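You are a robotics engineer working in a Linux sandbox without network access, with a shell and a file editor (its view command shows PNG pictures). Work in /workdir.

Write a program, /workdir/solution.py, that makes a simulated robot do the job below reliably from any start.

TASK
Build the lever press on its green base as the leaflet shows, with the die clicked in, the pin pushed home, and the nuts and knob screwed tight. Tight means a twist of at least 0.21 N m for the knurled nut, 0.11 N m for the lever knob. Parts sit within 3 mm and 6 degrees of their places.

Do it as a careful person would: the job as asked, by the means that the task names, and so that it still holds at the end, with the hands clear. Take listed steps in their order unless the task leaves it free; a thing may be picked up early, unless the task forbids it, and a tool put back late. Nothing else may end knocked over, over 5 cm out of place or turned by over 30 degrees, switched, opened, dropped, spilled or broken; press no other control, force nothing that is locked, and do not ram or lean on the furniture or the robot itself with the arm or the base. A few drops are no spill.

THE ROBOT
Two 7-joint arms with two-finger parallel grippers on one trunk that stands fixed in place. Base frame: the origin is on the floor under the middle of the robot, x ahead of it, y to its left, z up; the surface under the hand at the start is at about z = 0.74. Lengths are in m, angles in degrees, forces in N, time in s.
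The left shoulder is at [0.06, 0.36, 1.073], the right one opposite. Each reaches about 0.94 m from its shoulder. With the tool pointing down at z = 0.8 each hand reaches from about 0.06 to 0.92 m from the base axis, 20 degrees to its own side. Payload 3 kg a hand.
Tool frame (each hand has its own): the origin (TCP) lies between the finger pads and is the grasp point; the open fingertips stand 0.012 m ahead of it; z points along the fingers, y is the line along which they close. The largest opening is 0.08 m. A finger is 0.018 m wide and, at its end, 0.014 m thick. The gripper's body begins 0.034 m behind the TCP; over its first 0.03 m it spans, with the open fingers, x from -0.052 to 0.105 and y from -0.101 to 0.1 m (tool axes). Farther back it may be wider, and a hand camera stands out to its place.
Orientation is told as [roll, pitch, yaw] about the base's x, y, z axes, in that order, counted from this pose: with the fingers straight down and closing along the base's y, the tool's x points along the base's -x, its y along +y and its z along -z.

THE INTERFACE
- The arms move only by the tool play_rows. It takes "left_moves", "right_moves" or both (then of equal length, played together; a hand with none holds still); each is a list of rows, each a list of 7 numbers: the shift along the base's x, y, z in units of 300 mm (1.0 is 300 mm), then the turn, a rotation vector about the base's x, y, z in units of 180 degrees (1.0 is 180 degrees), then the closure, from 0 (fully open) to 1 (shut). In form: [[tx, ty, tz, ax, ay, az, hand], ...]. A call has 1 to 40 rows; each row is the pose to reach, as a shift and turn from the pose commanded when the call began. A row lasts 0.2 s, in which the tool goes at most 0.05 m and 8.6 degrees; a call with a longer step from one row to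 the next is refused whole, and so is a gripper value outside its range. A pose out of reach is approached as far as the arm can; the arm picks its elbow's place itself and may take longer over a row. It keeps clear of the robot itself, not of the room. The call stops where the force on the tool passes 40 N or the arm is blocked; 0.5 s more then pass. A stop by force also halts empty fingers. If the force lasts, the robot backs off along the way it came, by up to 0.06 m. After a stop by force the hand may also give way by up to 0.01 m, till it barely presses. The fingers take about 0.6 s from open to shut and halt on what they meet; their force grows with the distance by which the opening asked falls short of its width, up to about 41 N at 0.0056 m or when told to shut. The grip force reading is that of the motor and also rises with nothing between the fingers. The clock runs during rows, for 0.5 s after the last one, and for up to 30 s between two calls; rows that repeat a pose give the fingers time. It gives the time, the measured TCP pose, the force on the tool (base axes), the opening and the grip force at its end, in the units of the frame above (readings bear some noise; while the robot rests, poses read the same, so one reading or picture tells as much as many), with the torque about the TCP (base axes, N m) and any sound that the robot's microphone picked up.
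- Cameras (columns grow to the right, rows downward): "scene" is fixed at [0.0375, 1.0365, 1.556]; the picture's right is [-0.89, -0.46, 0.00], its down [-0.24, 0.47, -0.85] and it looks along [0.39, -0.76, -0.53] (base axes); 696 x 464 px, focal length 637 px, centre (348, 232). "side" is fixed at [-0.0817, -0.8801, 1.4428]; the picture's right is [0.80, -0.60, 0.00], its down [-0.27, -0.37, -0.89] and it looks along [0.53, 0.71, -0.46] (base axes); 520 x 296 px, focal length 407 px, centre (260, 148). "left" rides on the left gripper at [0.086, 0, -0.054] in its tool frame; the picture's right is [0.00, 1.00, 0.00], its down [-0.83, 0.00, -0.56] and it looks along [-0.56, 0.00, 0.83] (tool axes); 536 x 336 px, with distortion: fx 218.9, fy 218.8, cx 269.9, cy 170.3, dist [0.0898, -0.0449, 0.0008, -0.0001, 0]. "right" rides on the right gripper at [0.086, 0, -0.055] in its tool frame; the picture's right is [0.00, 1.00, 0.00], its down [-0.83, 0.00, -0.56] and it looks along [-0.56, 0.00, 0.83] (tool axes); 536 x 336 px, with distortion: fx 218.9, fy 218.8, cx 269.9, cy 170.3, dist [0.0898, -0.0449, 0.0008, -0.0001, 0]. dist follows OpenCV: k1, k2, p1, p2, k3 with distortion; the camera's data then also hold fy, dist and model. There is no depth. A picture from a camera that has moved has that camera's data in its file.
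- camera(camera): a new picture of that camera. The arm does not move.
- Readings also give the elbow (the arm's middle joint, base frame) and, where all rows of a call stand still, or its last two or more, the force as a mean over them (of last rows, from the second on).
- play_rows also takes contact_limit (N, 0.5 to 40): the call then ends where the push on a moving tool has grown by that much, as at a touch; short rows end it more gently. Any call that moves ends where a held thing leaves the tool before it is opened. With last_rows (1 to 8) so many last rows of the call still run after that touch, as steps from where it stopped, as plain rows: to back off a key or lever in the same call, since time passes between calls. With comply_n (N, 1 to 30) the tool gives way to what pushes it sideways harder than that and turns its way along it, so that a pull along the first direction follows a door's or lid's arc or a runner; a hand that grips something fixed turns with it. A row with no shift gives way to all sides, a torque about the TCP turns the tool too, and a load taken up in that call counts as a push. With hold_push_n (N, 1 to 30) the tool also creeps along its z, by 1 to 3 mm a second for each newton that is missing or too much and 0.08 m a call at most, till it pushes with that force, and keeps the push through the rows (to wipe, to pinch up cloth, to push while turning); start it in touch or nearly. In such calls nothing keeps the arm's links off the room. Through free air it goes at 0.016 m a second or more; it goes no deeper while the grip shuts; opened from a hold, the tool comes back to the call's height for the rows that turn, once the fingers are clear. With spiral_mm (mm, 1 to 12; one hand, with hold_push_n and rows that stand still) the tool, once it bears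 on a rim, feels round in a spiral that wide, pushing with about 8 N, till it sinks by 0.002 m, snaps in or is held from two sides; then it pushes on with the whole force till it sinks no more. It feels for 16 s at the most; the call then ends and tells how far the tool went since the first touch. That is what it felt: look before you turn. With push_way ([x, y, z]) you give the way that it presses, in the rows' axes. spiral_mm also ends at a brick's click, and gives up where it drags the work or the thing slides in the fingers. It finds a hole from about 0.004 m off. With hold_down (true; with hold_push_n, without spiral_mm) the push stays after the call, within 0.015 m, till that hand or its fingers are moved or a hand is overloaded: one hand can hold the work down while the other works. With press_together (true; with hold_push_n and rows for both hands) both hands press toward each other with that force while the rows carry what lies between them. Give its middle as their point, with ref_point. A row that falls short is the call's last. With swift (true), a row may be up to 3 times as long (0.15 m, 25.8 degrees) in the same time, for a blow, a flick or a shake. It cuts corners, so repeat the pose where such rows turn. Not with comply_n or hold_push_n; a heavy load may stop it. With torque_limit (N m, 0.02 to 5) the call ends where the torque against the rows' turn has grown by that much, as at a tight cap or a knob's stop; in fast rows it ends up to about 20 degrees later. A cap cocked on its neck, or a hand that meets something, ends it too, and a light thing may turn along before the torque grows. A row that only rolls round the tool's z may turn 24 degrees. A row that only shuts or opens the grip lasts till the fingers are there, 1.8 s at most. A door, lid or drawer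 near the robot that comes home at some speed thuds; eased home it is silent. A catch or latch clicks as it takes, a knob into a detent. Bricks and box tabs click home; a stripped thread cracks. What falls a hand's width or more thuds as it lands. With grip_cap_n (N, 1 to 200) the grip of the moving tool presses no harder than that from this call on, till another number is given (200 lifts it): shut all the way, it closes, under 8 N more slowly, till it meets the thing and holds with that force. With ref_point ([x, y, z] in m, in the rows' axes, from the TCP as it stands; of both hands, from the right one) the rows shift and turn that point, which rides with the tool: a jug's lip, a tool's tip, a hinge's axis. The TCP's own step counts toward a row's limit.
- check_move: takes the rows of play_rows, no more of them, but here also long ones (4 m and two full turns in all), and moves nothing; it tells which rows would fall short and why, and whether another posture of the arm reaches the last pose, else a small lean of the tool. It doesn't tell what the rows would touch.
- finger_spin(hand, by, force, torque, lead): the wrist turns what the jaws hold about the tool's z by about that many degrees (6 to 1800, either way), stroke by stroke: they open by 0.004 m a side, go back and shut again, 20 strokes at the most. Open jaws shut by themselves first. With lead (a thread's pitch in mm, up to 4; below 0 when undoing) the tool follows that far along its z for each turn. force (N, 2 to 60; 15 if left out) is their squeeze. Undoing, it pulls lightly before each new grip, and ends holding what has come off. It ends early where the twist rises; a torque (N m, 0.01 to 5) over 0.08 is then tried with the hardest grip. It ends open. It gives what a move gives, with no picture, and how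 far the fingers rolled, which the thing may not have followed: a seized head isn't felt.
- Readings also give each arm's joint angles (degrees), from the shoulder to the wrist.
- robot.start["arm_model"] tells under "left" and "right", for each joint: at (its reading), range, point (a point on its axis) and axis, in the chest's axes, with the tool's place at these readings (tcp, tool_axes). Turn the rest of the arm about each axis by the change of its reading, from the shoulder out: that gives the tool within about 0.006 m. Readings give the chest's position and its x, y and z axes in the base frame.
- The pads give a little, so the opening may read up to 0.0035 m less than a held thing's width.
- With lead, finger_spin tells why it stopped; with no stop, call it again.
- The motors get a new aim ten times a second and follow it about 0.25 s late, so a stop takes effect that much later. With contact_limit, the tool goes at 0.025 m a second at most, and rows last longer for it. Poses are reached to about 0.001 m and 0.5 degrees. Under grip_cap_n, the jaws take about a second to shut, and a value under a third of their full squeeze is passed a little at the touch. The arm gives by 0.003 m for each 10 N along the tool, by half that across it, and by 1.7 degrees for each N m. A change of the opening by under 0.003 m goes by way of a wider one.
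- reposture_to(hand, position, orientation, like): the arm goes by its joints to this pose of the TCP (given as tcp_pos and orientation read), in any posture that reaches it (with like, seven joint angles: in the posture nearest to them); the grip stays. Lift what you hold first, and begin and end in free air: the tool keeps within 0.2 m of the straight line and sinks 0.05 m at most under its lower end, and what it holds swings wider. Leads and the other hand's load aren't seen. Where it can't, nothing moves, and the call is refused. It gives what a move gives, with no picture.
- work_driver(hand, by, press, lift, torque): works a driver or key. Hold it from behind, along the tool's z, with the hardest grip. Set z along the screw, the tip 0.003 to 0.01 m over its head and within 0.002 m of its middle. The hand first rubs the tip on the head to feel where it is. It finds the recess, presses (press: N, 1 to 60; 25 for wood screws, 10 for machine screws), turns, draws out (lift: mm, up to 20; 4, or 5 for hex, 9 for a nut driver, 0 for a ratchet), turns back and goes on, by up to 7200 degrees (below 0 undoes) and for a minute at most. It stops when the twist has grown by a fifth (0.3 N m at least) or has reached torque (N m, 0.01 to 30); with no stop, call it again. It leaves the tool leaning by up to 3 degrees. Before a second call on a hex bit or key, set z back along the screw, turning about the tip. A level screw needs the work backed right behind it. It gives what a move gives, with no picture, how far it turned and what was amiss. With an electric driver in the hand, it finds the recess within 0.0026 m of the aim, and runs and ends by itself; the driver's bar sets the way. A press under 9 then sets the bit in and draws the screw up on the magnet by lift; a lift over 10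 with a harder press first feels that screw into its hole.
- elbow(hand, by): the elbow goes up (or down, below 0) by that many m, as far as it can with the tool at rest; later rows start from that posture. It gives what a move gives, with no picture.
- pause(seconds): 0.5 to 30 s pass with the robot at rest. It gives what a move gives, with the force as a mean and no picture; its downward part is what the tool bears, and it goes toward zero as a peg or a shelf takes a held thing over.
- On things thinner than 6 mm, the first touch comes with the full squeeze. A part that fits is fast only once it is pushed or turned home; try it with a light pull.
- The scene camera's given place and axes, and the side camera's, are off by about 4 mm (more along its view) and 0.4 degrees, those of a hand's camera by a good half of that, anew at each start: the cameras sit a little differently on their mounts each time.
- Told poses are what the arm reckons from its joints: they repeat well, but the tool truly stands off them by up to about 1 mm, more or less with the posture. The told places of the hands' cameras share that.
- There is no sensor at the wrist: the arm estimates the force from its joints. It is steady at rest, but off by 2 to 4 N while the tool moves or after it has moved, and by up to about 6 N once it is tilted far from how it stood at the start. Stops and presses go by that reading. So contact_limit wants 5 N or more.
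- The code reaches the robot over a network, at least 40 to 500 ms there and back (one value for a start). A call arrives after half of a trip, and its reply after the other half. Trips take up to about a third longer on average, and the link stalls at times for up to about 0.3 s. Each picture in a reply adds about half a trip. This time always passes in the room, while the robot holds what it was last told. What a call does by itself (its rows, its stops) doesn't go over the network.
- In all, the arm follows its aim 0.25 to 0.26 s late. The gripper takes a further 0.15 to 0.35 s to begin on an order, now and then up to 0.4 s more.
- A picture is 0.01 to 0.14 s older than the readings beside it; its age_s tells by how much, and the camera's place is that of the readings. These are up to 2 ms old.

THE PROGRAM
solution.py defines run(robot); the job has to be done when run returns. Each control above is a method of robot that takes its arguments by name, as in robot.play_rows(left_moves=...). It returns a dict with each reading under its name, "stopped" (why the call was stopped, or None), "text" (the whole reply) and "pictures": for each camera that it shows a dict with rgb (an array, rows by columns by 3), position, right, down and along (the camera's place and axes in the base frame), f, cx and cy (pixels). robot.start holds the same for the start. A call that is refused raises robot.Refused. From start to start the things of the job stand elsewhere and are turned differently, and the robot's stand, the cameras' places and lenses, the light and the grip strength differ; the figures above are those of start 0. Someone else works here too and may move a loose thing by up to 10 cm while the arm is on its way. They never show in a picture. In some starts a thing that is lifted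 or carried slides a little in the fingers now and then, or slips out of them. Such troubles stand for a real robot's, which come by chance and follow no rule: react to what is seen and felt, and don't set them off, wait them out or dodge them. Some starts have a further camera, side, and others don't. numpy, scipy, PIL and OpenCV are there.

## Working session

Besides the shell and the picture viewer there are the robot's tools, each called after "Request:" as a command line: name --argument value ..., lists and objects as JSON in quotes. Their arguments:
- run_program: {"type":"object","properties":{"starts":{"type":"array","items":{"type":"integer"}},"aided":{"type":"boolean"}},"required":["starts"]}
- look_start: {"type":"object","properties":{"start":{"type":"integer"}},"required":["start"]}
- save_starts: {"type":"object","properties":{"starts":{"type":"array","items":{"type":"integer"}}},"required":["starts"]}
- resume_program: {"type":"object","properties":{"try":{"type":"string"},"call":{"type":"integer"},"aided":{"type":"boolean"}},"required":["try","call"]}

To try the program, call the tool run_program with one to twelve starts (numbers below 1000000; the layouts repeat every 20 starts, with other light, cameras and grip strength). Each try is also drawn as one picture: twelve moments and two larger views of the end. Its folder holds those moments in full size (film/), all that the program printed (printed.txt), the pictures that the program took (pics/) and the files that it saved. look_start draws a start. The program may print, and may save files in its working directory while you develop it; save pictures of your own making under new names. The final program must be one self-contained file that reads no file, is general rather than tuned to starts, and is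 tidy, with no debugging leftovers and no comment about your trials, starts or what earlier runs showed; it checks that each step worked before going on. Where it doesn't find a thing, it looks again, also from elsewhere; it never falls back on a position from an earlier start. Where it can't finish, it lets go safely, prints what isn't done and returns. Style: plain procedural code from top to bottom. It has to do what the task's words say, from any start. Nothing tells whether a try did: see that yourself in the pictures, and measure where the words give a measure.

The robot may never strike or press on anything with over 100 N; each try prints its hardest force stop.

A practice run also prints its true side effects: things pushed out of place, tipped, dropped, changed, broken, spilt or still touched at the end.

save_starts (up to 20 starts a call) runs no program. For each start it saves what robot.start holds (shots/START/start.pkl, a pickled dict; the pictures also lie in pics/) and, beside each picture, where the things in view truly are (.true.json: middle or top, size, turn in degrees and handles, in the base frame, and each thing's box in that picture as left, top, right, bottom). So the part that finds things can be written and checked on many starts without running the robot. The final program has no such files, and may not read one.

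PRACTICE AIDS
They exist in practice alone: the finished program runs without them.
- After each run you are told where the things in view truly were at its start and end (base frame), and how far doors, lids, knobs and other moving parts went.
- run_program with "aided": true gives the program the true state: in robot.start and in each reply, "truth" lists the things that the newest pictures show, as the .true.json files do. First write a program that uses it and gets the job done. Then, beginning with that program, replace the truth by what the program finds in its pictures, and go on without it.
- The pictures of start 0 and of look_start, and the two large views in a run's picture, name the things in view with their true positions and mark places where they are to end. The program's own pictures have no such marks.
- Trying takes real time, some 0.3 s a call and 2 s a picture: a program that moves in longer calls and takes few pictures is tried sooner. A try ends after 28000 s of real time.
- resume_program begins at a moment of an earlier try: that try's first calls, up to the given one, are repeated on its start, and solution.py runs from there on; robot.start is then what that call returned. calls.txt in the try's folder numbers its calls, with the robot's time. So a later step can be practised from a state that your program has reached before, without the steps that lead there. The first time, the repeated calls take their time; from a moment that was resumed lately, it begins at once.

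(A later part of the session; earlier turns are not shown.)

```bash
cd /workdir && cat src/g_*.py src/h_*.py
```

```text
# ---------------------------------------------------------------- choosing hands, grips and ways

# The grips to choose from, the plainest first: pitches about the closing line, rolls across it, extra opening.
STRAIGHT = [0], [0], [13]
GRIP_CHOICES = [STRAIGHT, (range(-180, 180, 6), [0], [13]), (range(-180, 180, 6), [0, 6, -6], [13, 5])]


def scenery(but=None):
    """The shapes and poses of all known things."""
    stands = [(STANDS[thing["kind"]], thing["pose"]) for thing in state["things"] if thing["on stand"]]
    things = [(SHAPES[thing["kind"]], thing["pose"]) for thing in state["things"] if thing is not but]
    return things + stands + state["stands"]


def obstacles(but=None):
    points = [points_of(*item) for item in scenery(but)]
    points.append(apply(state["base"], list(itertools.product(range(-45, 46, 6), range(-78, 79, 6), [14]))))
    if state["leaflet"] is not None:
        sheet = list(itertools.product([-3], range(-220, 221, 8), range(0, 310, 6)))
        points.append(apply(state["leaflet"] @ frame(pitch=28), sheet))
    return np.vstack(points)


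def gaps(pose, width, points):
    """The room round each part of the hand, on its way in along its own axis."""
    near = points[np.abs(points[:, :2] - apply(pose, (0, 0, -80))[:2]).max(1) < 190]
    x, y, z = ((near - pose[:3, 3]) @ pose[:3, :3]).T
    y = np.abs(y)
    boxes = [(low, high, -half, half, end) for low, high, half, end in HAND_BOXES]
    boxes += [(-10, 10, width / 2, width / 2 + thick, end) for thick, end in ((15, FINGERTIP), (21, -7), (28, -15))]
    room = [np.maximum.reduce([x0 - x, x - x1, y0 - y, y - y1, z - end]) for x0, x1, y0, y1, end in boxes]
    room.append(np.linalg.norm(near - lowest_wrist(pose), axis=1) - WRIST_RADIUS)
    return np.min(room, axis=1, initial=99)


def awkwardness(hand, pose, width, points):
    length, turn, lean = stretch(hand, pose), abs(wrist_turn(hand, pose)), 180 - tilt_of(pose)
    if length > 704 or turn > 158:
        return np.inf
    room = gaps(pose, width, points)
    if room.min() < -0.5:
        return np.inf
    behind = apply(inv(state["base"]) @ pose, HAND_POINTS)[:, 0].max()
    return ((turn / 110) ** 2 + (yaw_of(pose) / 150) ** 2 + 2 * rise(length, 660, 704) + 4 * rise(length, 260, 160)
            + (3 * rise(room, 16, 0) ** 2 + 4 * rise(room, 3, 0)).sum() + 4 * rise(behind, 210, 280)
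            + min(lean, 18) / 8 + lean / 30)


def likenesses(kind, pose):
    """The poses in which the part looks the same."""
    if stands_round(kind, pose):
        return [pose @ frame(yaw=yaw) for yaw in range(2, 360, 6)]
    poses = [pose, pose @ frame(yaw=180)] if kind == "bar" else [pose]
    if kind in REVERSIBLE and tilt_of(pose) > 45:
        poses += [like @ frame(z=2 * middle_of(SHAPES[kind], np.eye(4))[2], pitch=180) for like in poses]
    return poses


def grips_of(kind, pose, choices, count=1):
    """The grips that come from above and keep the hand clear of the part itself."""
    own, grips, likes = points_of(SHAPES[kind], np.eye(4)), [], likenesses(kind, pose)[:4]
    flips = [0] if stands_round(kind, pose) else [0, 180]
    for (k, (plain, width)), flip, pitch, roll, extra in itertools.product(enumerate(GRIPS[kind][:count]), flips, *choices):
        square = plain @ frame(yaw=flip, pitch=pitch)
        if max(tilt_of(like @ square) for like in likes) > 112 and gaps(square, width + 5, own).min() > 1:
            grips.append({"square": square, "pose": square @ frame(roll=roll), "width": width, "open": width + extra,
                          "cost": 2 * bool(k) + 4 * bool(roll) + (13 - extra) / 2})
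    return grips


def transfers(thing, targets, grips, points):
    """The ways to bring a part to one of the targets (pose, cost), the easiest first."""
    kind, ways = thing["kind"], []
    foot = apply(thing["pose"], corners_of(SHAPES[kind]))[:, 2].min()
    floor = foot if foot > state["bench"] + 4 and not thing["on stand"] else state["bench"]
    for hand, grip in itertools.product(HANDS, grips):
        picks, puts = [], []
        for like in likenesses(kind, thing["pose"]):
            pick = above(like @ grip["pose"], floor, grip["open"])
            if hand_points(pick, 0)[0][:, 2].min() < max(floor + 6, (like @ grip["pose"])[2, 3] - 8):
                shunned = sum(6 * rise(size(twist_between(pick, bad)), 30, 10) for bad in state["shunned"])
                picks.append((awkwardness(hand, pick, grip["open"], points) + shunned + grip["cost"], like, pick))
        picks.sort(key=first)
        if not picks or picks[0][0] >= min((item["cost"] + 5 for item in ways), default=np.inf):
            continue
        for target, cost in targets:
            if tilt_of(target @ grip["square"]) > 112:
                put = above(target @ grip["square"], state["bench"], grip["width"] + 6)
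                fall = put[2, 3] - (target @ grip["square"])[2, 3]
                if fall < 40:
                    puts.append((awkwardness(hand, put, grip["width"] + 6, points) + fall / 5 + cost, target, put))
        for (pick_cost, like, pick), (put_cost, target, put) in itertools.product(picks[:19:6], sorted(puts, key=first)[:5:4]):
            ways.append({"cost": pick_cost + put_cost, "thing": thing, "hand": hand, "grip": grip, "like": like,
                         "floor": floor, "pick": pick, "target": target, "put": put})
    return sorted((item for item in ways if item["cost"] < np.inf), key=lambda item: item["cost"])


def backed_off(pose, distance):
    return pose @ frame(z=-distance)


def first_in_reach(ways):
    for item in sorted(ways, key=lambda item: item["cost"])[:30]:
        park(OTHER[item["hand"]])
        pick, put = item["pick"], item["put"]
        if reachable(item["hand"], backed_off(pick, 100), pick, shifted(pick, UP * 100), shifted(put, UP * 60), put):
            return item
    return None


def inset(places):
    """How far the places are inside the part of the bench that the kit covered at the start."""
    sides = ConvexHull(state["worktop"]).equations
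    return -(places @ sides[:, :2].T + sides[:, 2]).max(1)


def bench_poses(kind, rest, points, near, count):
    """Poses on free places of the bench for a part that lies as in `rest`, the nearest first."""
    tree, body = KDTree(points[:, :2]), points_of(SHAPES[kind], rest)
    radius = np.linalg.norm(body[:, :2], axis=1).max()
    low, high = state["worktop"].min(0), state["worktop"].max(0)
    grid = np.array(list(itertools.product(*(np.arange(a, b, 12.0) for a, b in zip(low, high)))))
    room = np.where(inset(grid) > max(radius / 2, 25), tree.query(grid)[0] - radius, -99)
    cost = np.linalg.norm(grid - near[:2], axis=1) + 250 * rise(room, 45, 10) + 1e6 * (room < -radius / 2)
    poses = []
    for _ in range(count):
        if cost.min() < 1e6:
            spot = grid[cost.argmin()]
            cost[np.linalg.norm(grid - spot, axis=1) < 50] = 1e6
            poses += [frame(*spot, state["bench"], yaw) for yaw in range(0, 1 if stands_round(kind, rest) else 360, 30)]
    return [pose @ rest for pose in poses if tree.query(apply(pose, body)[:, :2])[0].min() > 12]


def low_way(load, start, goal):
    """Stations that keep the held part low and over bare bench, so that a fall does it little harm."""
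    hand, points = load["hand"], obstacles(load["thing"])
    origin = state["base"][:2, 3] - 1000

    def cells(places):
        return tuple(np.clip((places[:, :2] - origin) / 4, 0, 499).astype(int).T)

    relief = np.full((500, 500), state["bench"], np.float32)
    np.maximum.at(relief, cells(points), points[:, 2])
    relief = cv2.dilate(relief, cv2.getStructuringElement(cv2.MORPH_ELLIPSE, (9, 9)))
    part = points_of(SHAPES[load["thing"]["kind"]], load["held"], 6)
    arcs = []
    for bulge in shift_grid(200, 40):
        count = int((size((goal - start)[:2, 3]) + 2 * size(bulge)) / 24) + 1
        poses = [start] + way(hand, [start, goal], 1000, least=count)
        poses = [shifted(pose, bulge * np.sin(np.pi * k / (len(poses) - 1))) for k, pose in enumerate(poses)]
        heights, cost = [], 50 * (inset(np.array(poses)[:, :2, 3]) < 5).sum()
        for pose in poses:
            held = apply(pose, part)
            body = np.vstack([held, *hand_points(pose, load["grip"]["width"])])
            lift = (relief[cells(body)] + 12 - body[:, 2]).max()
            length = stretch(hand, shifted(pose, UP * lift))
            heights.append(pose[2, 3] + lift)
            cost += (1 + (held[:, 2].min() + lift - state["bench"]) / 20 + 5 * (relief[cells(held)].max() > state["bench"] + 1)
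                     + 30 * (length > 698) + 10 * rise(length, 330, 200))
        heights[0], heights[-1] = max(heights[0], start[2, 3]), max(heights[-1], goal[2, 3])
        arcs.append((cost, poses, heights))
    _, poses, heights = min(arcs, key=first)
    stations = []
    for k in range(len(poses) - 1):
        level = max(heights[k:k + 2])
        ends = [shifted(pose, UP * (level - pose[2, 3])) for pose in poses[k:k + 2]]
        stations += ends[1:] if stations and abs(level - stations[-1][2, 3]) < 4 else ends
    return stations


# ---------------------------------------------------------------- looking round

def facing(point, distance, yaw=0.0, pitch=0.0):
    """The tool pose from which the camera sees the point in the clear part of its picture."""
    return tool_at(point, yaw, pitch) @ frame(0.45 * distance - 86, 0, 55 - 0.893 * distance)


def look_from(hand, poses):
    """Views from the poses, each brought within the arm's reach."""
    views = []
    state["jaws"][hand] = WIDE
    for pose in poses:
        for _ in range(4):
            outward = (pose[:3, 3] - SHOULDER[hand]) * [1, 1, 0]
            length = stretch(hand, pose)
            pose = shifted(pose, outward / size(outward) * (np.clip(length, 240, 690) - length))
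        while state["things"] and gaps(pose, WIDE, obstacles()).min() < 15 and pose[2, 3] < state["bench"] + 330:
            pose = shifted(pose, UP * 15)
        park(OTHER[hand])
        if reachable(hand, raised(state["aim"][hand]), raised(pose), pose):
            travel(hand, pose)
            views.append(look(hand))
    return views


def remounted(hand, views, mount):
    state["mount"][hand] = mount
    return [dict(view, pose=view["tool"] @ mount) for view in views]


def find_base():
    """The base's rough pose, seen from high up."""
    bench, views = state["bench"], []
    for x, y in ((550, 150), (430, 60), (650, 250), (450, 400)):
        for hand in HANDS:
            seen = look_from(hand, [tool_at((x, y * SIDE[hand], bench + 310), 0, 15)])
            views += remounted(hand, seen, mount_from_fingers(seen)) if seen else []
        found = find(views, SHAPES["base"], frame(z=bench), False, (200, -550), (950, 550), 3)
        score, base = max(found, key=first, default=(0, None))
        if score > 0.5:
            return base
    raise Mishap("the green base was not found")


def sweep(hand, base, rows=(-205, -110, -15), columns=(100, 300), yaw=0.0):
    """Views from above of the bench on this hand's side of the base."""
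    spots = [(x, y * SIDE[hand]) for k, y in enumerate(columns) for x in rows[::(-1) ** k]]
    return look_from(hand, [tool_at(base[:3, 3] + (x, y, 260), yaw, 20) @ frame(-86, 0, 55) for x, y in spots])


def get_to_know_bench():
    """Finds the base, calibrates both cameras on it, and finds the leaflet and the parts."""
    base, views, places = find_base(), [], []
    for hand in ("right", "left"):
        seen = look_from(hand, [facing(apply(base, (0, 0, 20)), 230, yaw, pitch)
                                for yaw, pitch in ((0, 22), (0, 0), (0, -25), (-65, 0), (65, 0))])
        if len(seen) < 3:
            raise Mishap(f"the {hand} hand cannot look at the base")
        seen = remounted(hand, seen, mount_from_fingers(seen))
        base = search(seen, SHAPES["base"], [base, base @ frame(yaw=180)], shift_grid(12, 1.5))[0]
        base = refine(seen, SHAPES["base"], base, freedom(3, 3, 3, yaw=2))[0]
        mount, base = calibrate(seen, state["mount"][hand], base)
        places.append(base)
        views += remounted(hand, seen, mount) + sweep(hand, base)
    base = twisted(places[0], twist_between(*places) / 2)
    state.update(base=base, bench=base[2, 3], leaflet=find_leaflet(views, base),
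                 things=[{"kind": "base", "pose": base, "fitted": True}])
    spot_parts(views)
    state["worktop"] = np.vstack([apply(pose, corners_of(shape))[:, :2] for shape, pose in scenery()])


def missing(kind):
    return sum(step[0] == kind for step in STEPS) - sum(thing["kind"] == kind for thing in state["things"])


def overlaps(shape, pose):
    """Whether a shape at this pose would be where a known thing is."""
    middles = apply(pose, [piece["corners"].mean(0) for piece in shape if "corners" in piece])
    for other, place in scenery():
        for piece in (piece for piece in other if "planes" in piece):
            local = apply(inv(place), middles)
            if (local @ piece["planes"][:, :3].T + piece["planes"][:, 3]).max(1).min() < 1:
                return True
        if other is not SHAPES["base"] and size(place[:2, 3] - pose[:2, 3]) < 15 > abs(place[2, 3] - pose[2, 3]) - 10:
            return True
    return False


def spot_parts(views):
    """Adds the missing parts that the views show to the known things, the clearest first."""
    middle, found = state["base"][:2, 3], []
    for kind in (kind for kind in GRIPS if missing(kind)):
        shape = SHAPES[kind][:2] if kind == "punch" else SHAPES[kind]
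        found += [(score, kind, pose) for score, pose in
                  find(views, shape, frame(z=state["bench"] + READY[kind]), kind in ROUND,
                       middle - (300, 440), middle + (260, 420), 14 if kind in ROUND else 4)]
    for score, kind, pose in sorted(found, key=first, reverse=True):
        if score > 0.42 and missing(kind) and not overlaps(SHAPES[kind], pose):
            state["things"].append({"kind": kind, "pose": pose, "fitted": False})
            if kind in STANDS:
                state["stands"].append((STANDS[kind], pose))


def forget(thing):
    state["things"] = [other for other in state["things"] if other is not thing]
    state["last seen"] = thing["pose"][:3, 3]


def loose(kind):
    return [thing for thing in state["things"] if thing["kind"] == kind and not thing["fitted"]]


def look_for(kind):
    """Looks for what is missing: first round the place where a part was last seen, then all over the bench."""
    near = state.pop("last seen", None)
    if near is not None:
        hand = min(HANDS, key=lambda hand: size(near - SHOULDER[hand]))
        spot_parts(look_from(hand, [tool_at((near[0] + x, near[1] + y, state["bench"] + 265), 0, 20) @ frame(-86, 0, 55)
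                                    for x, y in ((-90, -60), (-90, 60), (20, 60), (20, -60))]))
    for rows, columns, yaw in (((-205, -110, -15), (100, 300), 0), ((-240, -150, -60, 30), (30, 190, 350), 25)):
        if not loose(kind):
            spot_parts([view for hand in HANDS for view in sweep(hand, state["base"], rows, columns, -yaw * SIDE[hand])])
```

```bash
cd /workdir && cat src/i_*.py
```

```text
# ---------------------------------------------------------------- taking and carrying

def fit_on_bench(views, thing, reach):
    """Corrects a loose part's pose from close views; a part that the newest does not show is forgotten."""
    kind, pose = thing["kind"], thing["pose"]
    shape = SHAPES[kind][:2] if kind == "punch" else SHAPES[kind]
    turns = [0] if len(likenesses(kind, pose)) > 2 else [-reach / 2, 0, reach / 2]
    others = [item for item in scenery(thing) if size(item[1][:2, 3] - pose[:2, 3]) < 190]
    pose = search(views, shape, [spun(pose, turn) for turn in turns], shift_grid(reach, 0.5), others)[0]
    pose = refine(views, shape, pose, freedom(2, 2, 0.3, yaw=len(turns) - 1), others)[0]
    if search(views[-1:], shape, [pose], others=others)[1] < 0.28:
        forget(thing)
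        raise Mishap(f"the {kind} is not where it was seen")
    thing["pose"] = pose


def cover_of(view, kind, held, margin):
    """1 on the pixels that the held part covers."""
    cover = silhouette(view["mask"].shape, [dict(piece, colour=True) for piece in SHAPES[kind]],
                       lambda corners: project(view, apply(view["tool"] @ held, corners)))
    return cv2.dilate(cover, np.ones((2 * margin + 1,) * 2))


def traced(view, kind, held):
    """The edges that the view shows on the held part, as a shape in the tool frame."""
    strength = np.linalg.norm(view["slopes"], axis=2) * view["mask"] * cover_of(view, kind, held, 2)
    rows, columns = np.nonzero(strength > 0.45)
    angles = np.arctan2(*view["slopes"][rows, columns].T[::-1]) / 2
    pixels, normals = np.c_[columns, rows], np.c_[np.cos(angles), np.sin(angles)]
    offsets, weights = edge_offsets(view, pixels, normals, 1.5)
    pixels = pixels + normals * offsets[:, None]
    known = outline(dict(view, mask=np.ones_like(view["mask"])), SHAPES[kind], view["tool"] @ held)[0]
    points = known[KDTree(project(view, known)).query(pixels)[1]]
    scale = apply(inv(view["pose"]), points)[:, 2:] / view["focal"]
    for _ in range(3):
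        points = points + ((pixels - project(view, points)) * scale) @ view["pose"][:3, :2].T
    axes = view["tool"][:3, :3]
    along, sight = (normals[:, ::-1] * [1, -1] * scale) @ view["pose"][:3, :2].T, view["pose"][:3, 3] - points
    edges = np.c_[apply(inv(view["tool"]), points), along @ axes, sight @ axes, sight @ axes, weights]
    return [{"edges": edges[np.abs(offsets) < 0.5]}]


def take(thing, plan):
    """Looks closely at the part, grips it and lifts it."""
    hand, grip, kind = plan["hand"], plan["grip"], thing["kind"]
    thing["pose"] = min(likenesses(kind, thing["pose"]),
                        key=lambda pose: size(twist_between(pose @ grip["pose"], plan["pick"])))
    state["jaws"][hand] = grip["width"] + 13
    top = apply(thing["pose"], corners_of(SHAPES[kind]))[:, 2].max() - plan["pick"][2, 3]
    travel(hand, backed_off(plan["pick"], top + 100))
    views = [look(hand)]
    fit_on_bench(views, thing, 7)
    move_freely(hand, backed_off(thing["pose"] @ grip["pose"], top + 28))
    views.append(look(hand))
    fit_on_bench(views, thing, 2)
    pick = over_bench(thing["pose"] @ grip["pose"], state["jaws"][hand])
    move(hand, pick, contact_limit=8)
    if size(twist_between(pick, tool(hand))[:3]) > 2.5:
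        state["blocked"].append(pick)
        raise Mishap(f"the hand met something on its way to the {kind}")
    jaws(hand, 0)
    if not -4 < opening(hand) - grip["width"] < 2:
        state["blocked"].append(pick)
        jaws(hand, grip["width"] + 13)
        raise Mishap(f"the grip on the {kind} has the wrong width")
    views.append(look(hand))
    shape = SHAPES[kind][:2] if kind == "punch" else SHAPES[kind]
    pose = refine(views, shape, thing["pose"], freedom(1, 1, 0.4), reaches=(2, 1.5))[0]
    offset = inv(tool(hand)) @ pose @ grip["square"]
    held = frame(offset[0, 3], 0, offset[2, 3], pitch=twist_between(np.eye(4), offset)[4]) @ inv(grip["square"])
    state["load"] = {"hand": hand, "thing": thing, "grip": grip, "held": held, "width": opening(hand),
                     "edges": traced(views[-1], kind, held)}
    move_freely(hand, shifted(state["aim"][hand], UP * 32), step=10)


def has_slid(view):
    """Compares the held part with how it sat before, and notes how it sits now."""
    load, pose = state["load"], view["tool"]
    kind, edges = load["thing"]["kind"], load["edges"]
    if opening(load["hand"]) < 2:
        raise Mishap(f"the {kind} slipped out of the fingers")
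    twists = freedom(1, 0.5, 1, pitch=2, yaw=1, axes=pose)
    now, score = refine([view], edges, pose, twists)
    other = search([view], edges, [pose @ frame(pitch=pitch) for pitch in range(-42, 43, 3)],
                   shift_grid(12, 0.75, pose[:3, [0, 2]].T))[0]
    other, other_score = refine([view], edges, other, twists)
    if other_score > score + 0.07:
        now, score = other, other_score
    slide = twist_between(np.eye(4), inv(pose) @ now)
    load["moved"] = slide, score
    if size(slide[:3]) < 0.9 and abs(slide[4]) < 1.6:
        return False
    load["held"] = frame(slide[0], 0, slide[2], pitch=slide[4]) @ load["held"]
    load["edges"] = traced(view, kind, load["held"])
    return True


def let_go(room=6.0):
    load = state.pop("load")
    hand = load["hand"]
    load["thing"]["pose"] = tool(hand) @ load["held"]
    jaws(hand, load["grip"]["width"] + room)
    move_freely(hand, backed_off(state["aim"][hand], 45), step=15)


def put_down(target):
    """Sets the held part down on the bench."""
    load = state["load"]
    hand, thing, width = load["hand"], load["thing"], load["grip"]["width"]
    travel(hand, shifted(target @ inv(load["held"]), UP * 30))
    has_slid(look(hand))
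    goal = over_bench(target @ inv(load["held"]), width + 8)
    move_freely(hand, shifted(goal, UP * 12))
    move(hand, shifted(goal, -UP), step=1.2, contact_limit=6)
    let_go(8)
    thing["pose"] = target
```

```bash
cd /workdir && cat src/j_*.py; cat dev/log.py dev/build.py dev/off.py
```

```text
# ---------------------------------------------------------------- fitting the parts

PIN_LEAN = 12.0


def touched(reply):
    if "left the tool" in (reply["stopped"] or ""):
        raise Mishap("the part slipped out of the fingers")
    return bool(reply["stopped"])


def targets_of(kind, place, height):
    """The poses in which the part may be let go, each with a cost."""
    pose = state["base"] @ shifted(place, UP * (height - place[2, 3]))
    if kind == "pin":
        return [(pose @ frame(0, -10, 7, pitch=PIN_LEAN) @ frame(z=-7), 0.0)]
    return [(like, 0.0) for like in likenesses(kind, pose)]


def line_up(entry, guide):
    """Brings the held part to the entry pose as this hand sees the guide. Gives that pose."""
    load = state["load"]
    hand, kind = load["hand"], load["thing"]["kind"]
    guide = next(thing for thing in state["things"] if thing["kind"] == guide)
    travel(hand, shifted(entry @ inv(load["held"]), UP * 45))
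    views = []
    for height in (45, 8):
        move_freely(hand, shifted(entry @ inv(load["held"]), UP * height))
        views.append(look(hand))
        if has_slid(views[-1]) and kind != "punch":
            raise Mishap(f"the {kind} slid in the fingers")
        views[-1]["mask"] *= 1 - cover_of(views[-1], kind, load["held"], 3)
    others = [(SHAPES[thing["kind"]], thing["pose"]) for thing in state["things"]
              if thing["fitted"] and thing is not guide]
    seen, score = refine(views, SHAPES[guide["kind"]], guide["pose"], freedom(1, 1, 0.5, yaw=0.2), others)
    correction = seen @ inv(guide["pose"])
    if score > 0.35 and size(twist_between(entry, correction @ entry)) < 4:
        entry = correction @ entry
    move_freely(hand, entry @ inv(load["held"]))
    return entry


def slide_in(goal, direction, slack):
    """Moves the held part along the direction to the goal, feeling for the opening where it meets a rim."""
    hand, kind = state["load"]["hand"], state["load"]["thing"]["kind"]
    goal = goal @ inv(state["load"]["held"])

    def left():
        return (goal[:3, 3] - tool(hand)[:3, 3]) @ direction

    for attempt in range(5):
        stopped = touched(move(hand, goal, step=1.5, contact_limit=6 + 2 * min(attempt, 2)))
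        if left() < slack:
            return
        if attempt or not stopped:
            touched(play(hand, [state["aim"][hand]] * 2, hold_push_n=8, spiral_mm=3, push_way=list(direction)))
            if left() < slack:
                return
            goal = shifted(goal, tool(hand)[:3, 3] + direction * left() - goal[:3, 3])
    raise Mishap(f"the {kind} did not go in")


def press(direction, newtons):
    """Pushes the held part home and eases off again. Gives where it got."""
    hand = state["load"]["hand"]
    before = state["aim"][hand]
    touched(play(hand, [before] * 8, hold_push_n=newtons, push_way=list(direction)))
    return tool(hand) @ state["load"]["held"]


def turn_about(hand, axis, angle, sink=0.0, step=20.0, **options):
    """Turns the tool clockwise, as seen from above, about the upright axis through a point."""
    start = shifted(state["aim"][hand], -UP * sink)
    count = int(abs(angle) / step) + 1
    poses = [twisted(start, np.array([0, 0, 0, 0, 0, -angle * k / count]), axis) for k in range(count + 1)]
    return play(hand, poses, **options)


def start_thread(entry):
    """Sets the held part on its stud and turns it until it holds against a light pull."""
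    load = state["load"]
    hand, kind = load["hand"], load["thing"]["kind"]
    for aside in ((0, 0), (0, 0), (1, 0), (-1, 0), (0, 1), (0, -1)):
        start = shifted(entry, (*aside, 0))
        turn_about(hand, start[:3, 3], wrist_turn(hand, tool(hand)) - 100, step=8)
        start = spun(start, yaw_of(state["aim"][hand] @ load["held"]) - yaw_of(start))
        move_freely(hand, start @ inv(load["held"]))
        touched(move(hand, shifted(start, -UP * 11) @ inv(load["held"]), step=0.7, contact_limit=5))
        touched(turn_about(hand, start[:3, 3], 200, sink=0.8, step=8))
        if touched(move(hand, shifted(state["aim"][hand], UP * (5 if kind == "nut" else 14)), step=0.7, contact_limit=7)):
            return
    raise Mishap(f"the {kind} did not take to its thread")


def screw_tight(place):
    """Turns the started part down stroke by stroke, until its twist stops two strokes running."""
    load = state.pop("load")
    hand, kind, width = load["hand"], load["thing"]["kind"], load["grip"]["width"]
    pitch, twist = THREADS[kind]
    load["thing"].update(pose=place, fitted=True)
    turned_by, stops = 200.0, 0
    for _ in range(18):
        jaws(hand, width + 5.5)
        height = GRIPS[kind][0][0][2] + 1 + max(0.0, 5.5 - (turned_by + 100) / 360) * pitch
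        level = tool_at(place[:3, 3] + UP * height, yaw_of(tool(hand)))
        move_freely(hand, level)
        if stops == 2:
            move_freely(hand, backed_off(level, 45))
            return
        turn_about(hand, level[:3, 3], wrist_turn(hand, level) - 100)
        jaws(hand, 0)
        reply = turn_about(hand, level[:3, 3], 200 if stops == 0 else 110, step=20 if stops == 0 else 3, torque_limit=twist)
        turned_by += 100 - wrist_turn(hand, tool(hand))
        stops = stops + 1 if "torque" in (reply["stopped"] or "") else 0
    jaws(hand, width + 5.5)
    raise Mishap(f"the {kind} did not get tight")


def fit_part(step, target):
    """Carries the held part to the press and fits it."""
    kind, place, entry_height, release_height, guide = step
    thing = state["load"]["thing"]
    if kind == "pin":
        entry = line_up(target @ frame(y=-27), guide)
        slide_in(entry @ frame(y=38), entry[:3, 1], 3)
        press(entry[:3, 1], 12)
    else:
        depth = entry_height + 4 - release_height
        entry = line_up(shifted(target, UP * depth), guide)
        if kind in THREADS:
            start_thread(entry)
            screw_tight(shifted(entry, UP * (place[2, 3] - entry_height - 4)))
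            return
        slide_in(shifted(entry, -UP * depth), -UP, 4 if kind == "die" else 2.2)
        if kind == "die":
            press(-UP, 20)
    let_go()


def sits_in_place(hand, thing, place):
    """Looks at the press from the front, and from either side if need be, for the part in its place."""
    kind, place = thing["kind"], state["base"] @ place
    shape, views = SHAPES[kind], []
    thing["pose"] = place
    others = [(SHAPES[other["kind"]], other["pose"]) for other in state["things"]
              if other["fitted"] and other is not thing]
    for yaw, pitch in ((0, -25), (-40 * SIDE[hand], -15), (35 * SIDE[hand], -10)):
        views += look_from(hand, [facing(apply(place, corners_of(shape).mean(0)), 180, yaw, pitch + 25 * (kind == "pin"))])
        twists = freedom(0.3, 0.3, 0.5) if kind in ROUND else freedom(0.5, 0.5, 0.5, pitch=3 * (kind == "bridge"), yaw=0.5)
        pose = search(views, shape, [place @ frame(pitch=lean) for lean in ((0, 3, 6) if kind == "bridge" else (0,))], others=others)[0]
        pose, score = refine(views, shape, pose, twists, others)
        state["check"] = score, twist_between(place, pose), colour_score(views, shape, pose)
        if score > 0.3 and size(twist_between(place, pose)[:3]) < 2.5:
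            return True
    return False


def choose_transfer(step):
    """The part for this step and how to move it: to the press, or else to where that can be done from."""
    kind, place, _, release_height, _ = step
    targets = targets_of(kind, place, release_height)
    leaning = grips_of(kind, (0, 6, -6, 12, -12, 20, -20), (0,) if kind in ROUND else (0, 5, -5), 3)
    ways = []
    for thing in loose(kind):
        ways += [dict(item, thing=thing) for item in transfers(kind, thing["pose"], targets, grips_of(kind), obstacles(thing))]
    plan = first_in_reach(sorted(ways, key=lambda item: item["cost"]))
    if plan:
        return dict(plan, final=True)
    for thing in loose(kind):
        points = obstacles(thing)
        stops = []
        for pose in bench_poses(kind, np.eye(4), points, apply(state["base"], (-120, 0, 0)), 8):
            onward = transfers(kind, pose, targets[::2] if len(targets) > 2 else targets, grips_of(kind), points)
            if onward:
                stops += [(like, onward[0]["cost"]) for like in likenesses(kind, pose)[::5 if kind in ROUND else 1]]
        plan = first_in_reach(transfers(kind, thing["pose"], stops, leaning, points))
        if plan:
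            return dict(plan, thing=thing, final=False)
    forget(loose(kind)[0])
    raise Mishap(f"no hand can get at the {kind}")


def recover():
    """After a mishap: gets the hands clear, sets down what is still held and forgets what was lost."""
    load = state.get("load")
    if load and opening(load["hand"]) < 2:
        load["thing"]["pose"] = tool(load["hand"])
        forget(state.pop("load")["thing"])
    for hand in HANDS:
        move(hand, raised(state["aim"][hand]))
    if "load" in state:
        hand, thing = load["hand"], load["thing"]
        points = obstacles(thing)
        poses = [like for pose in bench_poses(thing["kind"], np.eye(4), points, apply(state["base"], (-120, 60 * SIDE[hand], 0)))
                 for like in likenesses(thing["kind"], pose)]
        put_down(min(poses, key=lambda pose: awkwardness(hand, pose @ inv(load["held"]), load["width"] + 13, points)))


def do_step(step):
    kind, place = step[:2]
    trouble = None
    for _ in range(5):
        try:
            if trouble:
                recover()
            trouble = None
            look_for(kind)
            if not loose(kind):
                return f"the {kind} was not found"
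            plan = choose_transfer(step)
            thing = plan["thing"]
            take(thing, plan)
            if not plan["final"]:
                put_down(plan["target"])
                continue
            fit_part(step, plan["target"])
            if sits_in_place(plan["hand"], thing, place):
                thing["fitted"] = True
                return None
            forget(thing)
            raise Mishap(f"the {kind} is not seen in its place")
        except Mishap as mishap:
            trouble = str(mishap)
            print("Trying again:", trouble)
    return trouble or f"the {kind} could not be brought to the press"


def run(robot):
    state.update(robot=robot, readings=dict(robot.start), bench=740.0, things=[], stands=[], blocked=[],
                 jaws=dict.fromkeys(HANDS, WIDE), mount=dict.fromkeys(HANDS, NOMINAL_MOUNT))
    state["aim"] = {hand: tool(hand) for hand in HANDS}
    get_to_know_bench()
    for done, step in enumerate(STEPS):
        trouble = do_step(step)
        if trouble:
            print(f"Stopped: {trouble}. Not fitted:", ", ".join(step[0] for step in STEPS[done:]))
            break
    else:
        print("The press is built.")
    for hand in HANDS:
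        park(hand)


# ======== development logging (not part of the final program)
import pickle, time, builtins, traceback, os
np.set_printoptions(precision=1,suppress=True,linewidth=200)
LOG=open('log.txt','w'); NC=[0]; TR={}
def log(*a): builtins.print(f'#{NC[0]}',*a,file=LOG,flush=True)
def print(*a): log('PRINT',*a); builtins.print(f'#{NC[0]}',*[str(x)[:70] for x in a])
def rel(p): return np.r_[p[:3,3]-state['base'][:3,3],yaw_of(p),tilt_of(p)] if 'base' in state else p[:3,3]
def tr(k): return [(np.array(t['centre'])*1000-state['base'][:3,3]).round().tolist()+[t['yaw'],t['tilt']] for t in TR.get('now',[]) if t['name'].endswith(k)]
class Spy:
    def __init__(s,r): s.r=r; s.start=r.start; s.Refused=r.Refused
    def __getattr__(s,c):
        def f(**a):
            NC[0]+=1
            try: r=getattr(s.r,c)(**a)
            except s.Refused as e: log('REFUSED',c,e); raise
            if c=='camera' and 'truth' in r: TR['now']=r['truth']
            if c=='check_move' and 'short' in r['text']: log('check',r['text'][-150:])
            if c=='play_rows':
                h='left' if 'left_moves' in a else 'right'; o={k:v for k,v in a.items() if 'moves' not in k and k!='push_way'}
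                x=[l[:100] for l in r['text'].split('\n') if not l.startswith(('left_','right_','chest','t:','left joints','right joints'))]
                if o or x: log('  play',h[0],len(a[h+'_moves']),o,'t',r['t'],np.array(r[h+'_tcp_pos'])*1000-(state['base'][:3,3] if 'base' in state else 0),r[h+'_orientation'],'F',r[h+'_ft_force'],'Mz',r[h+'_moment'][2],'w',round(r[h+'_grip_width']*1000,1),r[h+'_gripper_force'],*x)
                if any('heard' in l and 'snap' not in l for l in x): print(*x)
            return r
        return f
def wrap(name,after=None,before=None):
    g=globals()[name]
    def f(*a,**k):
        if before: before(*a,**k)
        t=time.time(); r=g(*a,**k)
        if after: after(r,time.time()-t,*a,**k)
        return r
    globals()[name]=f
def _view(r,t,picture,tcp,op,mount):
    d={k:v for k,v in picture.items() if k!='rgb'}; d.update(png=cv2.imencode('.png',picture['rgb'])[1],tcp_mm=tcp,opening=op,mount=mount,truth=TR.get('now'),
        load={k:v for k,v in state.get('load',{}).items()},things=state['things'],base=state.get('base'))
    pickle.dump(d,open(f'v{NC[0]:04d}.pkl','wb'))
def dump(tag,**k): pickle.dump(dict({a:b for a,b in state.items() if a not in('robot','readings')},**k),open(f's{NC[0]:04d}_{tag}.pkl','wb'))
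wrap('make_view',_view)
wrap('spot_parts',lambda r,t,*a,**k: log('spot',round(t),'s',[(x['kind'],*rel(x['pose']).round().astype(int).tolist()) for x in state['things'][TR['n']:]],'missing',[k for k in GRIPS if missing(k)]),lambda *a,**k: TR.update(n=len(state['things'])))
wrap('get_to_know_bench',lambda r,t: log('base',state['base'][:3,3],round(yaw_of(state['base']),2),'leaflet',None if state['leaflet'] is None else rel(state['leaflet'])))
wrap('choose_transfer',lambda r,t,step: log('PLAN',step[0],r['hand'],'final' if r['final'] else 'RELAY','cost',round(r['cost'],1),'pick',rel(r['pick']),'put',rel(r['target']@r['grip']['square']),round(t,1),'s'))
wrap('take',lambda r,t,thing,plan: log('  took',twist_between(np.eye(4),state['load']['held']@plan['grip']['square']),'w',round(state['load']['width'],1),tr(thing['kind'])))
def _slid(r,t,v):
    L=state['load']; k=L['thing']['kind']; c=corners_of(SHAPES[k]); bel=apply(v['tool']@L['held'],(c.max(0)+c.min(0))/2)
    T=sorted([x for x in TR.get('now',[]) if x['name'].endswith(k)],key=lambda x: size(np.array(x['centre'])*1000-bel))[:1]
    log('  SLID' if r else '  held',k,L['moved'][0][[0,1,2,4,5]],'score %.2f'%L['moved'][1],'w',round(v['opening'],1),'true-believed(tool)',[((np.array(x['centre'])*1000-bel)@v['tool'][:3,:3],x['tilt']) for x in T])
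wrap('has_slid',_slid)
wrap('line_up',lambda r,t,e,g: log('  lineup',twist_between(e,r)))
wrap('sits_in_place',lambda r,t,h,th,p: log('  CHECK',th['kind'],r,round(state['check'][0],2),state['check'][1],round(state['check'][2],2),tr(th['kind'])))
wrap('do_step',None,lambda step: dump(step[0],step=[k for k,s in enumerate(STEPS) if s is step][0]))
_run=run
def run(robot):
    try: _run(Spy(robot))
    except Exception: log(traceback.format_exc()); builtins.print(traceback.format_exc()[-400:])
import sys,glob
s=''.join(open(f).read() for f in sorted(glob.glob('/workdir/src/*.py'))+sys.argv[1:])
open('/workdir/solution.py','w').write(s.rstrip()+'\n')
compile(s,'solution.py','exec'); print(len(s.splitlines()),'lines')
import os; os.environ['OMP_NUM_THREADS']='1'; os.environ['OPENBLAS_NUM_THREADS']='1'
import sys,glob,pickle,time
sys.path.insert(0,'/workdir/dev')
from ut import load,save,grid
for f in sorted(glob.glob('/workdir/src/*.py')): exec(compile(open(f).read(),f,'exec'))
np.set_printoptions(precision=2,suppress=True,linewidth=170)
def mkview(f,mount=None):
    p=load(f); h=p.get('hand') or ('left' if 'left' in os.path.basename(f) else 'right')
    v=make_view(p,p['tcp'][0]*1000,p['read'][h+'_grip_width']*1000 if 'read' in p else 80,NOMINAL_MOUNT if mount is None else mount[h])
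    v['hand']=h; v['thing']=p.get('thing'); v['truth']=p.get('truth'); v['B']=p.get('B'); v['file']=f
    return v
def overlay(v,items,k=4,pad=10,wh=None,others=(),gain=True):
    uv=np.vstack([project(v,outline(v,s,p,others)[0]) if not isinstance(s,np.ndarray) else project(v,s) for s,p in items])
    if len(uv)==0: return np.zeros((10,10,3),np.uint8)
    lo=(uv.min(0)-pad).astype(int); hi=(uv.max(0)+pad).astype(int)
    if wh: lo=((lo+hi)/2-np.array(wh)/2).astype(int); hi=lo+wh
    g=min(2,230/np.percentile(v['rgb'][max(lo[1],0):hi[1],max(lo[0],0):hi[0]],98)) if gain else 1
    M=np.array([[k,0,(0.5-lo[0])*k-0.5],[0,k,(0.5-lo[1])*k-0.5]],float)
    im=np.clip(cv2.warpAffine(v['rgb']*np.float32(g),M,tuple(((hi-lo)*k).astype(int)),flags=cv2.INTER_CUBIC),0,255).astype(np.uint8)
    for q in np.round((uv-lo+0.5)*k-1).astype(int): cv2.rectangle(im,tuple(q),tuple(q+1),(255,0,255),-1)
    return np.ascontiguousarray(im[::-1,::-1])
def rectify(v,pose,xs,ys,res):
    x,y=np.meshgrid(np.arange(xs[0],xs[1],res),np.arange(ys[1],ys[0],-res))
    px=project(v,apply(pose,np.stack([x,y,0*x],-1)))
    return sample(v['rgb'],px,cv2.INTER_CUBIC),sample(v['mask'],px)
def ruled(im,xs,ys,res,step=5):
    im=np.clip(im*min(2.2,240/np.percentile(im,98)),0,255).astype(np.uint8).copy()
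    for x in range(int(np.ceil(xs[0]/step))*step,int(xs[1]),step):
        for y in range(int(np.ceil(ys[0]/step))*step,int(ys[1]),step):
            cv2.circle(im,(round((x-xs[0])/res),round((ys[1]-y)/res)),1 if x%10==0 and y%10==0 else 0,(0,255,255),-1)
        if x%10==0: cv2.putText(im,str(x),(round((x-xs[0])/res)-8,10),0,0.35,(255,255,255),1)
    for y in range(int(np.ceil(ys[0]/10))*10,int(ys[1]),10): cv2.putText(im,str(y),(0,round((ys[1]-y)/res)+4),0,0.35,(255,255,255),1)
    return im
def truepose(t):
    k=t['name'].split()[-1]; c=np.array(t['centre'])*1000; z=t['foot_top_z'][0]*1000
    if k=='bar': return frame(c[0],c[1],z,t['yaw']+90)
    if k=='bridge': return frame(c[0],c[1],z,t['yaw']+90)@frame(x=-15)
    if k=='lever': return frame(c[0],c[1],z,t['yaw']+90)
    if k=='pin': return frame(c[0],c[1],z,t['yaw']+90)@frame(y=-16.5)
    return frame(c[0],c[1],z)
def V(f):
    p=pickle.load(open(f,'rb')); p['rgb']=cv2.imdecode(p['png'],-1)
    v=make_view(p,p['tcp_mm'],p['opening'],p['mount']); v.update(load=p['load'],truth=p['truth'],things=p['things'],base=p['base'],file=f,raw=p['rgb'])
    return v
def views_of(run,lo=0,hi=99999): return [f for f in sorted(glob.glob(f'/workdir/runs/{run}/v*.pkl')) if lo<=int(f[-8:-4])<=hi]
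```

```bash
cd /workdir && cat dev/drop.py && for s in 40 41 53 55; do echo == $s; grep -E "DROP|MESS|CLOSE|VIEWS" runs/019_start$s/log.txt | cut -c1-220; done
```

```text
def run(robot):
    robot=Spy(robot)
    state.update(robot=robot, readings=dict(robot.start), bench=740.0, things=[], stands=[], blocked=[],
                 jaws=dict.fromkeys(HANDS, WIDE), mount=dict.fromkeys(HANDS, NOMINAL_MOUNT))
    state["aim"] = {hand: tool(hand) for hand in HANDS}
    get_to_know_bench()
    B=state['base'][:3,3]; mode={(645,90):'high',(595,40):'low',(595,140):'tilt',(645,-10):'onto'}[tuple((np.round(B[:2]/5)*5).astype(int))]
    rng=np.random.default_rng(1)
    for thing in list(state['things'][1:]):
      try:
        kind=thing['kind']; pts=obstacles(thing)
        near=thing['pose'][:3,3]*0.6+0.4*(B+(-100,0,0))
        tg=[(l,0) for p in bench_poses(kind,np.eye(4),pts,near,2) for l in likenesses(kind,p)[::3 if kind in ROUND else 1]]
        plan=first_in_reach(transfers(kind,thing['pose'],tg,grips_of(kind),pts))
        if not plan: continue
        take(thing,plan); h=plan['hand']
        goal=plan['target']@plan['grip']['square']
        if mode=='onto':
            o=[t for t in state['things'] if t is not thing and t['kind'] in('base','bar','lever','seat','nut','bridge','die')]
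            o=min(o,key=lambda t:size(t['pose'][:3,3]-near)-60*(t['kind']=='base'))
            q=points_of(SHAPES[o['kind']],o['pose']); goal[:2,3]=q[rng.integers(len(q))][:2]
        H={'high':185,'low':18,'tilt':100,'onto':125}[mode]
        goal=shifted(goal,UP*H)
        if mode=='tilt':
            g2=goal@(frame(pitch=rng.choice([-65,50])) if kind in ROUND+('bridge',) else frame(roll=60*SIDE[h]))
            for g in (g2,goal@inv(inv(goal)@g2)):
                if reachable(h,raised(state['aim'][h]),raised(g),g): goal=g; break
        d=np.array([0,SIDE[h],0.])*{'high':45,'low':12,'tilt':10,'onto':10}[mode]
        travel(h,shifted(goal,2*d))
        state['jaws'][h]=plan['grip']['width']+4
        play(h,[shifted(goal,d*(1-k)) for k in range(4)])
        state.pop('load'); state['aim'][h]=tool(h)
        move_freely(h,raised(state['aim'][h]))
        look_from(h,[facing(np.r_[goal[:2,3],B[2]],300,-20*SIDE[h],10)])
        T=sorted([x for x in TR['now'] if x['name'].endswith(kind)],key=lambda x:size(np.array(x['centre'][:2])*1000-goal[:2,3]))
        log('DROP',mode,kind,[((np.array(x['centre'])*1000-np.r_[goal[:2,3],B[2]]).round(),x['tilt'],x['foot_top_z']) for x in T[:1]])
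        thing['pose']=shifted(plan['target'],np.r_[np.array(T[0]['centre'][:2])*1000-plan['target'][:2,3],0]) if T else plan['target']
        if T and kind not in ROUND: thing['pose']=frame(*thing['pose'][:3,3],T[0]['yaw']+90)
      except Mishap as m:
        log('mishap',m); state.pop('load',None)
        for h in HANDS: state['jaws'][h]=50; move(h,raised(state['aim'][h]))
    log('MESS')
    for h in HANDS: sweep(h,state['base'])
    log('CLOSE')
    for thing in sorted(state['things'][1:],key=lambda t:t['pose'][1,3]):
        p=np.r_[thing['pose'][:2,3],B[2]+12]; h='left' if p[1]>0 else 'right'
        try:
            n=NC[0]; look_from(h,[facing(p,190,y-20*SIDE[h],pi) for y,pi in((0,22),(0,-15),(-70,-5),(70,-5))]); log('VIEWS',thing['kind'],n,NC[0],p)
        except Mishap as m: log(m)
== 40
#90 DROP high bar [(array([-1., -5.,  8.]), 0, [0.74, 0.754])]
#105 DROP high buffer [(array([ 2., 88.,  7.]), 180, [0.74, 0.752])]
#121 DROP high buffer [(array([1., 5., 7.]), 0, [0.74, 0.752])]
#137 DROP high washer [(array([ 1., 17.,  3.]), 0, [0.74, 0.745])]
#152 DROP high die [(array([ 1.,  4., 11.]), 0, [0.74, 0.76])]
#168 DROP high washer [(array([ 1., 80., 17.]), 0, [0.754, 0.759])]
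#184 DROP high seat [(array([-1.,  7.,  5.]), 0, [0.74, 0.748])]
#200 DROP high knob []
#216 DROP high nut [(array([-0., 42.,  9.]), 0, [0.74, 0.756])]
#232 DROP high nut [(array([  2., -67.,  23.]), 0, [0.754, 0.77])]
#248 DROP high seat [(array([ 2., -3.,  5.]), 0, [0.74, 0.748])]
#264 DROP high lever [(array([-11., -51.,  11.]), 0, [0.74, 0.76])]
#279 DROP high pin [(array([ 29., -36.,   8.]), 90, [0.737, 0.757])]
#295 DROP high punch [(array([15., -3.,  8.]), 90, [0.738, 0.756])]
#310 DROP high spring [(array([ 1.,  9., 18.]), 0, [0.74, 0.774])]
#325 DROP high spring [(array([-0.,  8., 18.]), 0, [0.74, 0.774])]
#325 MESS
#362 CLOSE
#375 VIEWS nut 362 375 [ 625.  -224.   751.4]
#388 VIEWS lever 375 388 [ 610.  -202.   751.4]
#401 VIEWS bridge 388 401 [606.9 -82.7 751.4]
#414 VIEWS washer 401 414 [600.  -77.  751.4]
#427 VIEWS knob 414 427 [443.  -36.6 751.4]
#440 VIEWS buffer 427 440 [732.  -32.  751.4]
#454 VIEWS pin 440 454 [495.   10.  751.4]
#467 VIEWS washer 454 467 [528.   16.  751.4]
#480 VIEWS punch 467 480 [554.  128.  751.4]
#493 VIEWS seat 480 493 [754.  162.  751.4]
#506 VIEWS nut 493 506 [539.  197.  751.4]
#519 VIEWS bar 506 519 [622.  234.  751.4]
#532 VIEWS seat 519 532 [493.  236.  751.4]
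#545 VIEWS die 532 545 [684.  291.  751.4]
#558 VIEWS spring 545 558 [623.  331.  751.4]
#571 VIEWS spring 558 571 [564.  344.  751.4]
#584 VIEWS buffer 571 584 [589.  423.  751.4]
== 41
#90 DROP low bar [(array([ 0., 10.,  8.]), 0, [0.74, 0.754])]
#105 DROP low buffer [(array([0., 7., 7.]), 0, [0.74, 0.752])]
#120 DROP low buffer [(array([1., 7., 7.]), 0, [0.74, 0.752])]
#136 DROP low knob []
#152 DROP low seat [(array([ 0., 15.,  5.]), 0, [0.74, 0.748])]
#168 DROP low nut [(array([  0., -11.,   9.]), 0, [0.74, 0.756])]
#183 DROP low nut [(array([  0., -10.,   9.]), 0, [0.74, 0.756])]
#199 DROP low seat [(array([-1., 12.,  5.]), 0, [0.74, 0.748])]
#214 DROP low die [(array([ 1., 16., 11.]), 0, [0.74, 0.76])]
#230 DROP low washer [(array([  0., -18.,   3.]), 0, [0.74, 0.745])]
#245 DROP low bridge [(array([ 3., 21., 26.]), 0, [0.74, 0.789])]
#260 DROP low washer [(array([  0., -13.,   3.]), 0, [0.74, 0.745])]
#275 DROP low lever [(array([-4., -0., 11.]), 0, [0.74, 0.76])]
#290 DROP low pin [(array([24., -4.,  8.]), 90, [0.737, 0.757])]
#306 DROP low punch [(array([ -1., -18.,   8.]), 90, [0.74, 0.754])]
#321 DROP low spring [(array([-7., -8., 10.]), 90, [0.736, 0.761])]
#337 DROP low spring [(array([-2., 13., 18.]), 0, [0.74, 0.774])]
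#337 MESS
#374 CLOSE
#387 VIEWS nut 374 387 [ 441.  -200.   751.3]
#400 VIEWS bridge 387 400 [ 642.  -174.   751.3]
#413 VIEWS lever 400 413 [ 491.  -153.   751.3]
#426 VIEWS nut 413 426 [ 573.  -117.   751.3]
#439 VIEWS knob 426 439 [500.8 -82.5 751.3]
#452 VIEWS washer 439 452 [489.  -28.  751.3]
#466 VIEWS washer 452 466 [369.    1.  751.3]
#479 VIEWS buffer 466 479 [430.   21.  751.3]
#492 VIEWS pin 479 492 [416.   80.  751.3]
#505 VIEWS spring 492 505 [698.   90.  751.3]
#518 VIEWS seat 505 518 [476.   98.  751.3]
#531 VIEWS punch 518 531 [512.  128.  751.3]
#544 VIEWS spring 531 544 [415.  159.  751.3]
#557 VIEWS seat 544 557 [669.  209.  751.3]
#570 VIEWS die 557 570 [418.  234.  751.3]
#583 VIEWS buffer 570 583 [597.  249.  751.3]
#596 VIEWS bar 583 596 [693.  288.  751.3]
== 53
#92 DROP tilt bar [(array([ -64., -120.,    8.]), 0, [0.74, 0.754])]
#109 DROP tilt buffer [(array([ 41., -26.,  11.]), 90, [0.737, 0.764])]
#127 DROP tilt buffer [(array([107.,  58.,   7.]), 180, [0.74, 0.752])]
#144 DROP tilt knob []
#162 DROP tilt seat [(array([ 51., -63.,   5.]), 0, [0.74, 0.748])]
#179 DROP tilt washer [(array([ 39., -65.,  21.]), 0, [0.758, 0.763])]
#195 DROP tilt washer [(array([-6., 68.,  3.]), 0, [0.74, 0.745])]
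#212 DROP tilt bridge [(array([ 77., 144.,  32.]), 90, [0.74, 0.802])]
#229 DROP tilt die [(array([ 6., 19., 13.]), 90, [0.736, 0.768])]
#245 DROP tilt nut [(array([ 12., -56.,   9.]), 180, [0.74, 0.756])]
#262 DROP tilt lever [(array([-32.,  24.,  12.]), 90, [0.732, 0.769])]
#279 DROP tilt nut [(array([ 13., -53.,  14.]), 90, [0.736, 0.771])]
#300 DROP tilt punch [(array([-19.,  12.,   8.]), 90, [0.738, 0.756])]
#316 DROP tilt spring [(array([-52.,  92.,  10.]), 90, [0.74, 0.758])]
#316 MESS
#353 CLOSE
#366 VIEWS lever 353 366 [ 659.  -110.   751.3]
#379 VIEWS washer 366 379 [563.  -49.  751.3]
#393 VIEWS knob 379 393 [452.5   3.9 751.3]
#406 VIEWS washer 393 406 [518.   84.  751.3]
#419 VIEWS bridge 406 419 [764.   94.  751.3]
#432 VIEWS pin 419 432 [473.2 130.4 751.3]
#445 VIEWS nut 432 445 [393.  143.  751.3]
#458 VIEWS buffer 445 458 [457.  158.  751.3]
#471 VIEWS seat 458 471 [755.  169.  751.3]
#484 VIEWS nut 471 484 [452.  176.  751.3]
#497 VIEWS seat 484 497 [755.5 178.4 751.3]
#510 VIEWS punch 497 510 [373.  220.  751.3]
#523 VIEWS bar 510 523 [508.  280.  751.3]
#536 VIEWS buffer 523 536 [787.  326.  751.3]
#549 VIEWS die 536 549 [410.  407.  751.3]
#562 VIEWS spring 549 562 [628.  432.  751.3]
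== 55
#91 DROP onto bar [(array([-90.,   7.,   8.]), 180, [0.74, 0.754])]
#107 DROP onto buffer [(array([ -1., -10.,  11.]), 90, [0.74, 0.761])]
#123 DROP onto knob []
#139 DROP onto buffer [(array([66., 35., 11.]), 90, [0.737, 0.764])]
#155 DROP onto washer [(array([-2.,  4.,  9.]), 36, [0.737, 0.759])]
#175 DROP onto nut [(array([-0., -7., 25.]), 0, [0.756, 0.772])]
#190 DROP onto washer [(array([22.,  7., 17.]), 180, [0.754, 0.759])]
#205 DROP onto bridge [(array([52., 10., 26.]), 0, [0.74, 0.789])]
#221 DROP onto die [(array([-36., 190.,  13.]), 90, [0.739, 0.765])]
#243 DROP onto punch [(array([-16.,  78.,  22.]), 90, [0.751, 0.771])]
#259 DROP onto lever [(array([-48.,   7.,  27.]), 13, [0.739, 0.793])]
#274 DROP onto spring [(array([-13.,  20.,  18.]), 0, [0.74, 0.774])]
#282 MESS
#319 CLOSE
#332 VIEWS knob 319 332 [ 534.6 -330.7  751.2]
#345 VIEWS washer 332 345 [ 491.  -200.   751.2]
#358 VIEWS nut 345 358 [533.  -82.  751.2]
#371 VIEWS washer 358 371 [578.  -82.  751.2]
#384 VIEWS pin 371 384 [478.1 -71.3 751.2]
#397 VIEWS bar 384 397 [555.  -57.  751.2]
#410 VIEWS spring 397 410 [515.  -50.  751.2]
#423 VIEWS bridge 410 423 [744.   -5.  751.2]
#437 VIEWS punch 423 437 [627.   14.  751.2]
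#450 VIEWS buffer 437 450 [758.   24.  751.2]
#463 VIEWS lever 450 463 [612.   76.  751.2]
#476 VIEWS buffer 463 476 [755.  106.  751.2]
#489 VIEWS seat 476 489 [754.9 128.3 751.2]
#502 VIEWS die 489 502 [603.  227.  751.2]
```

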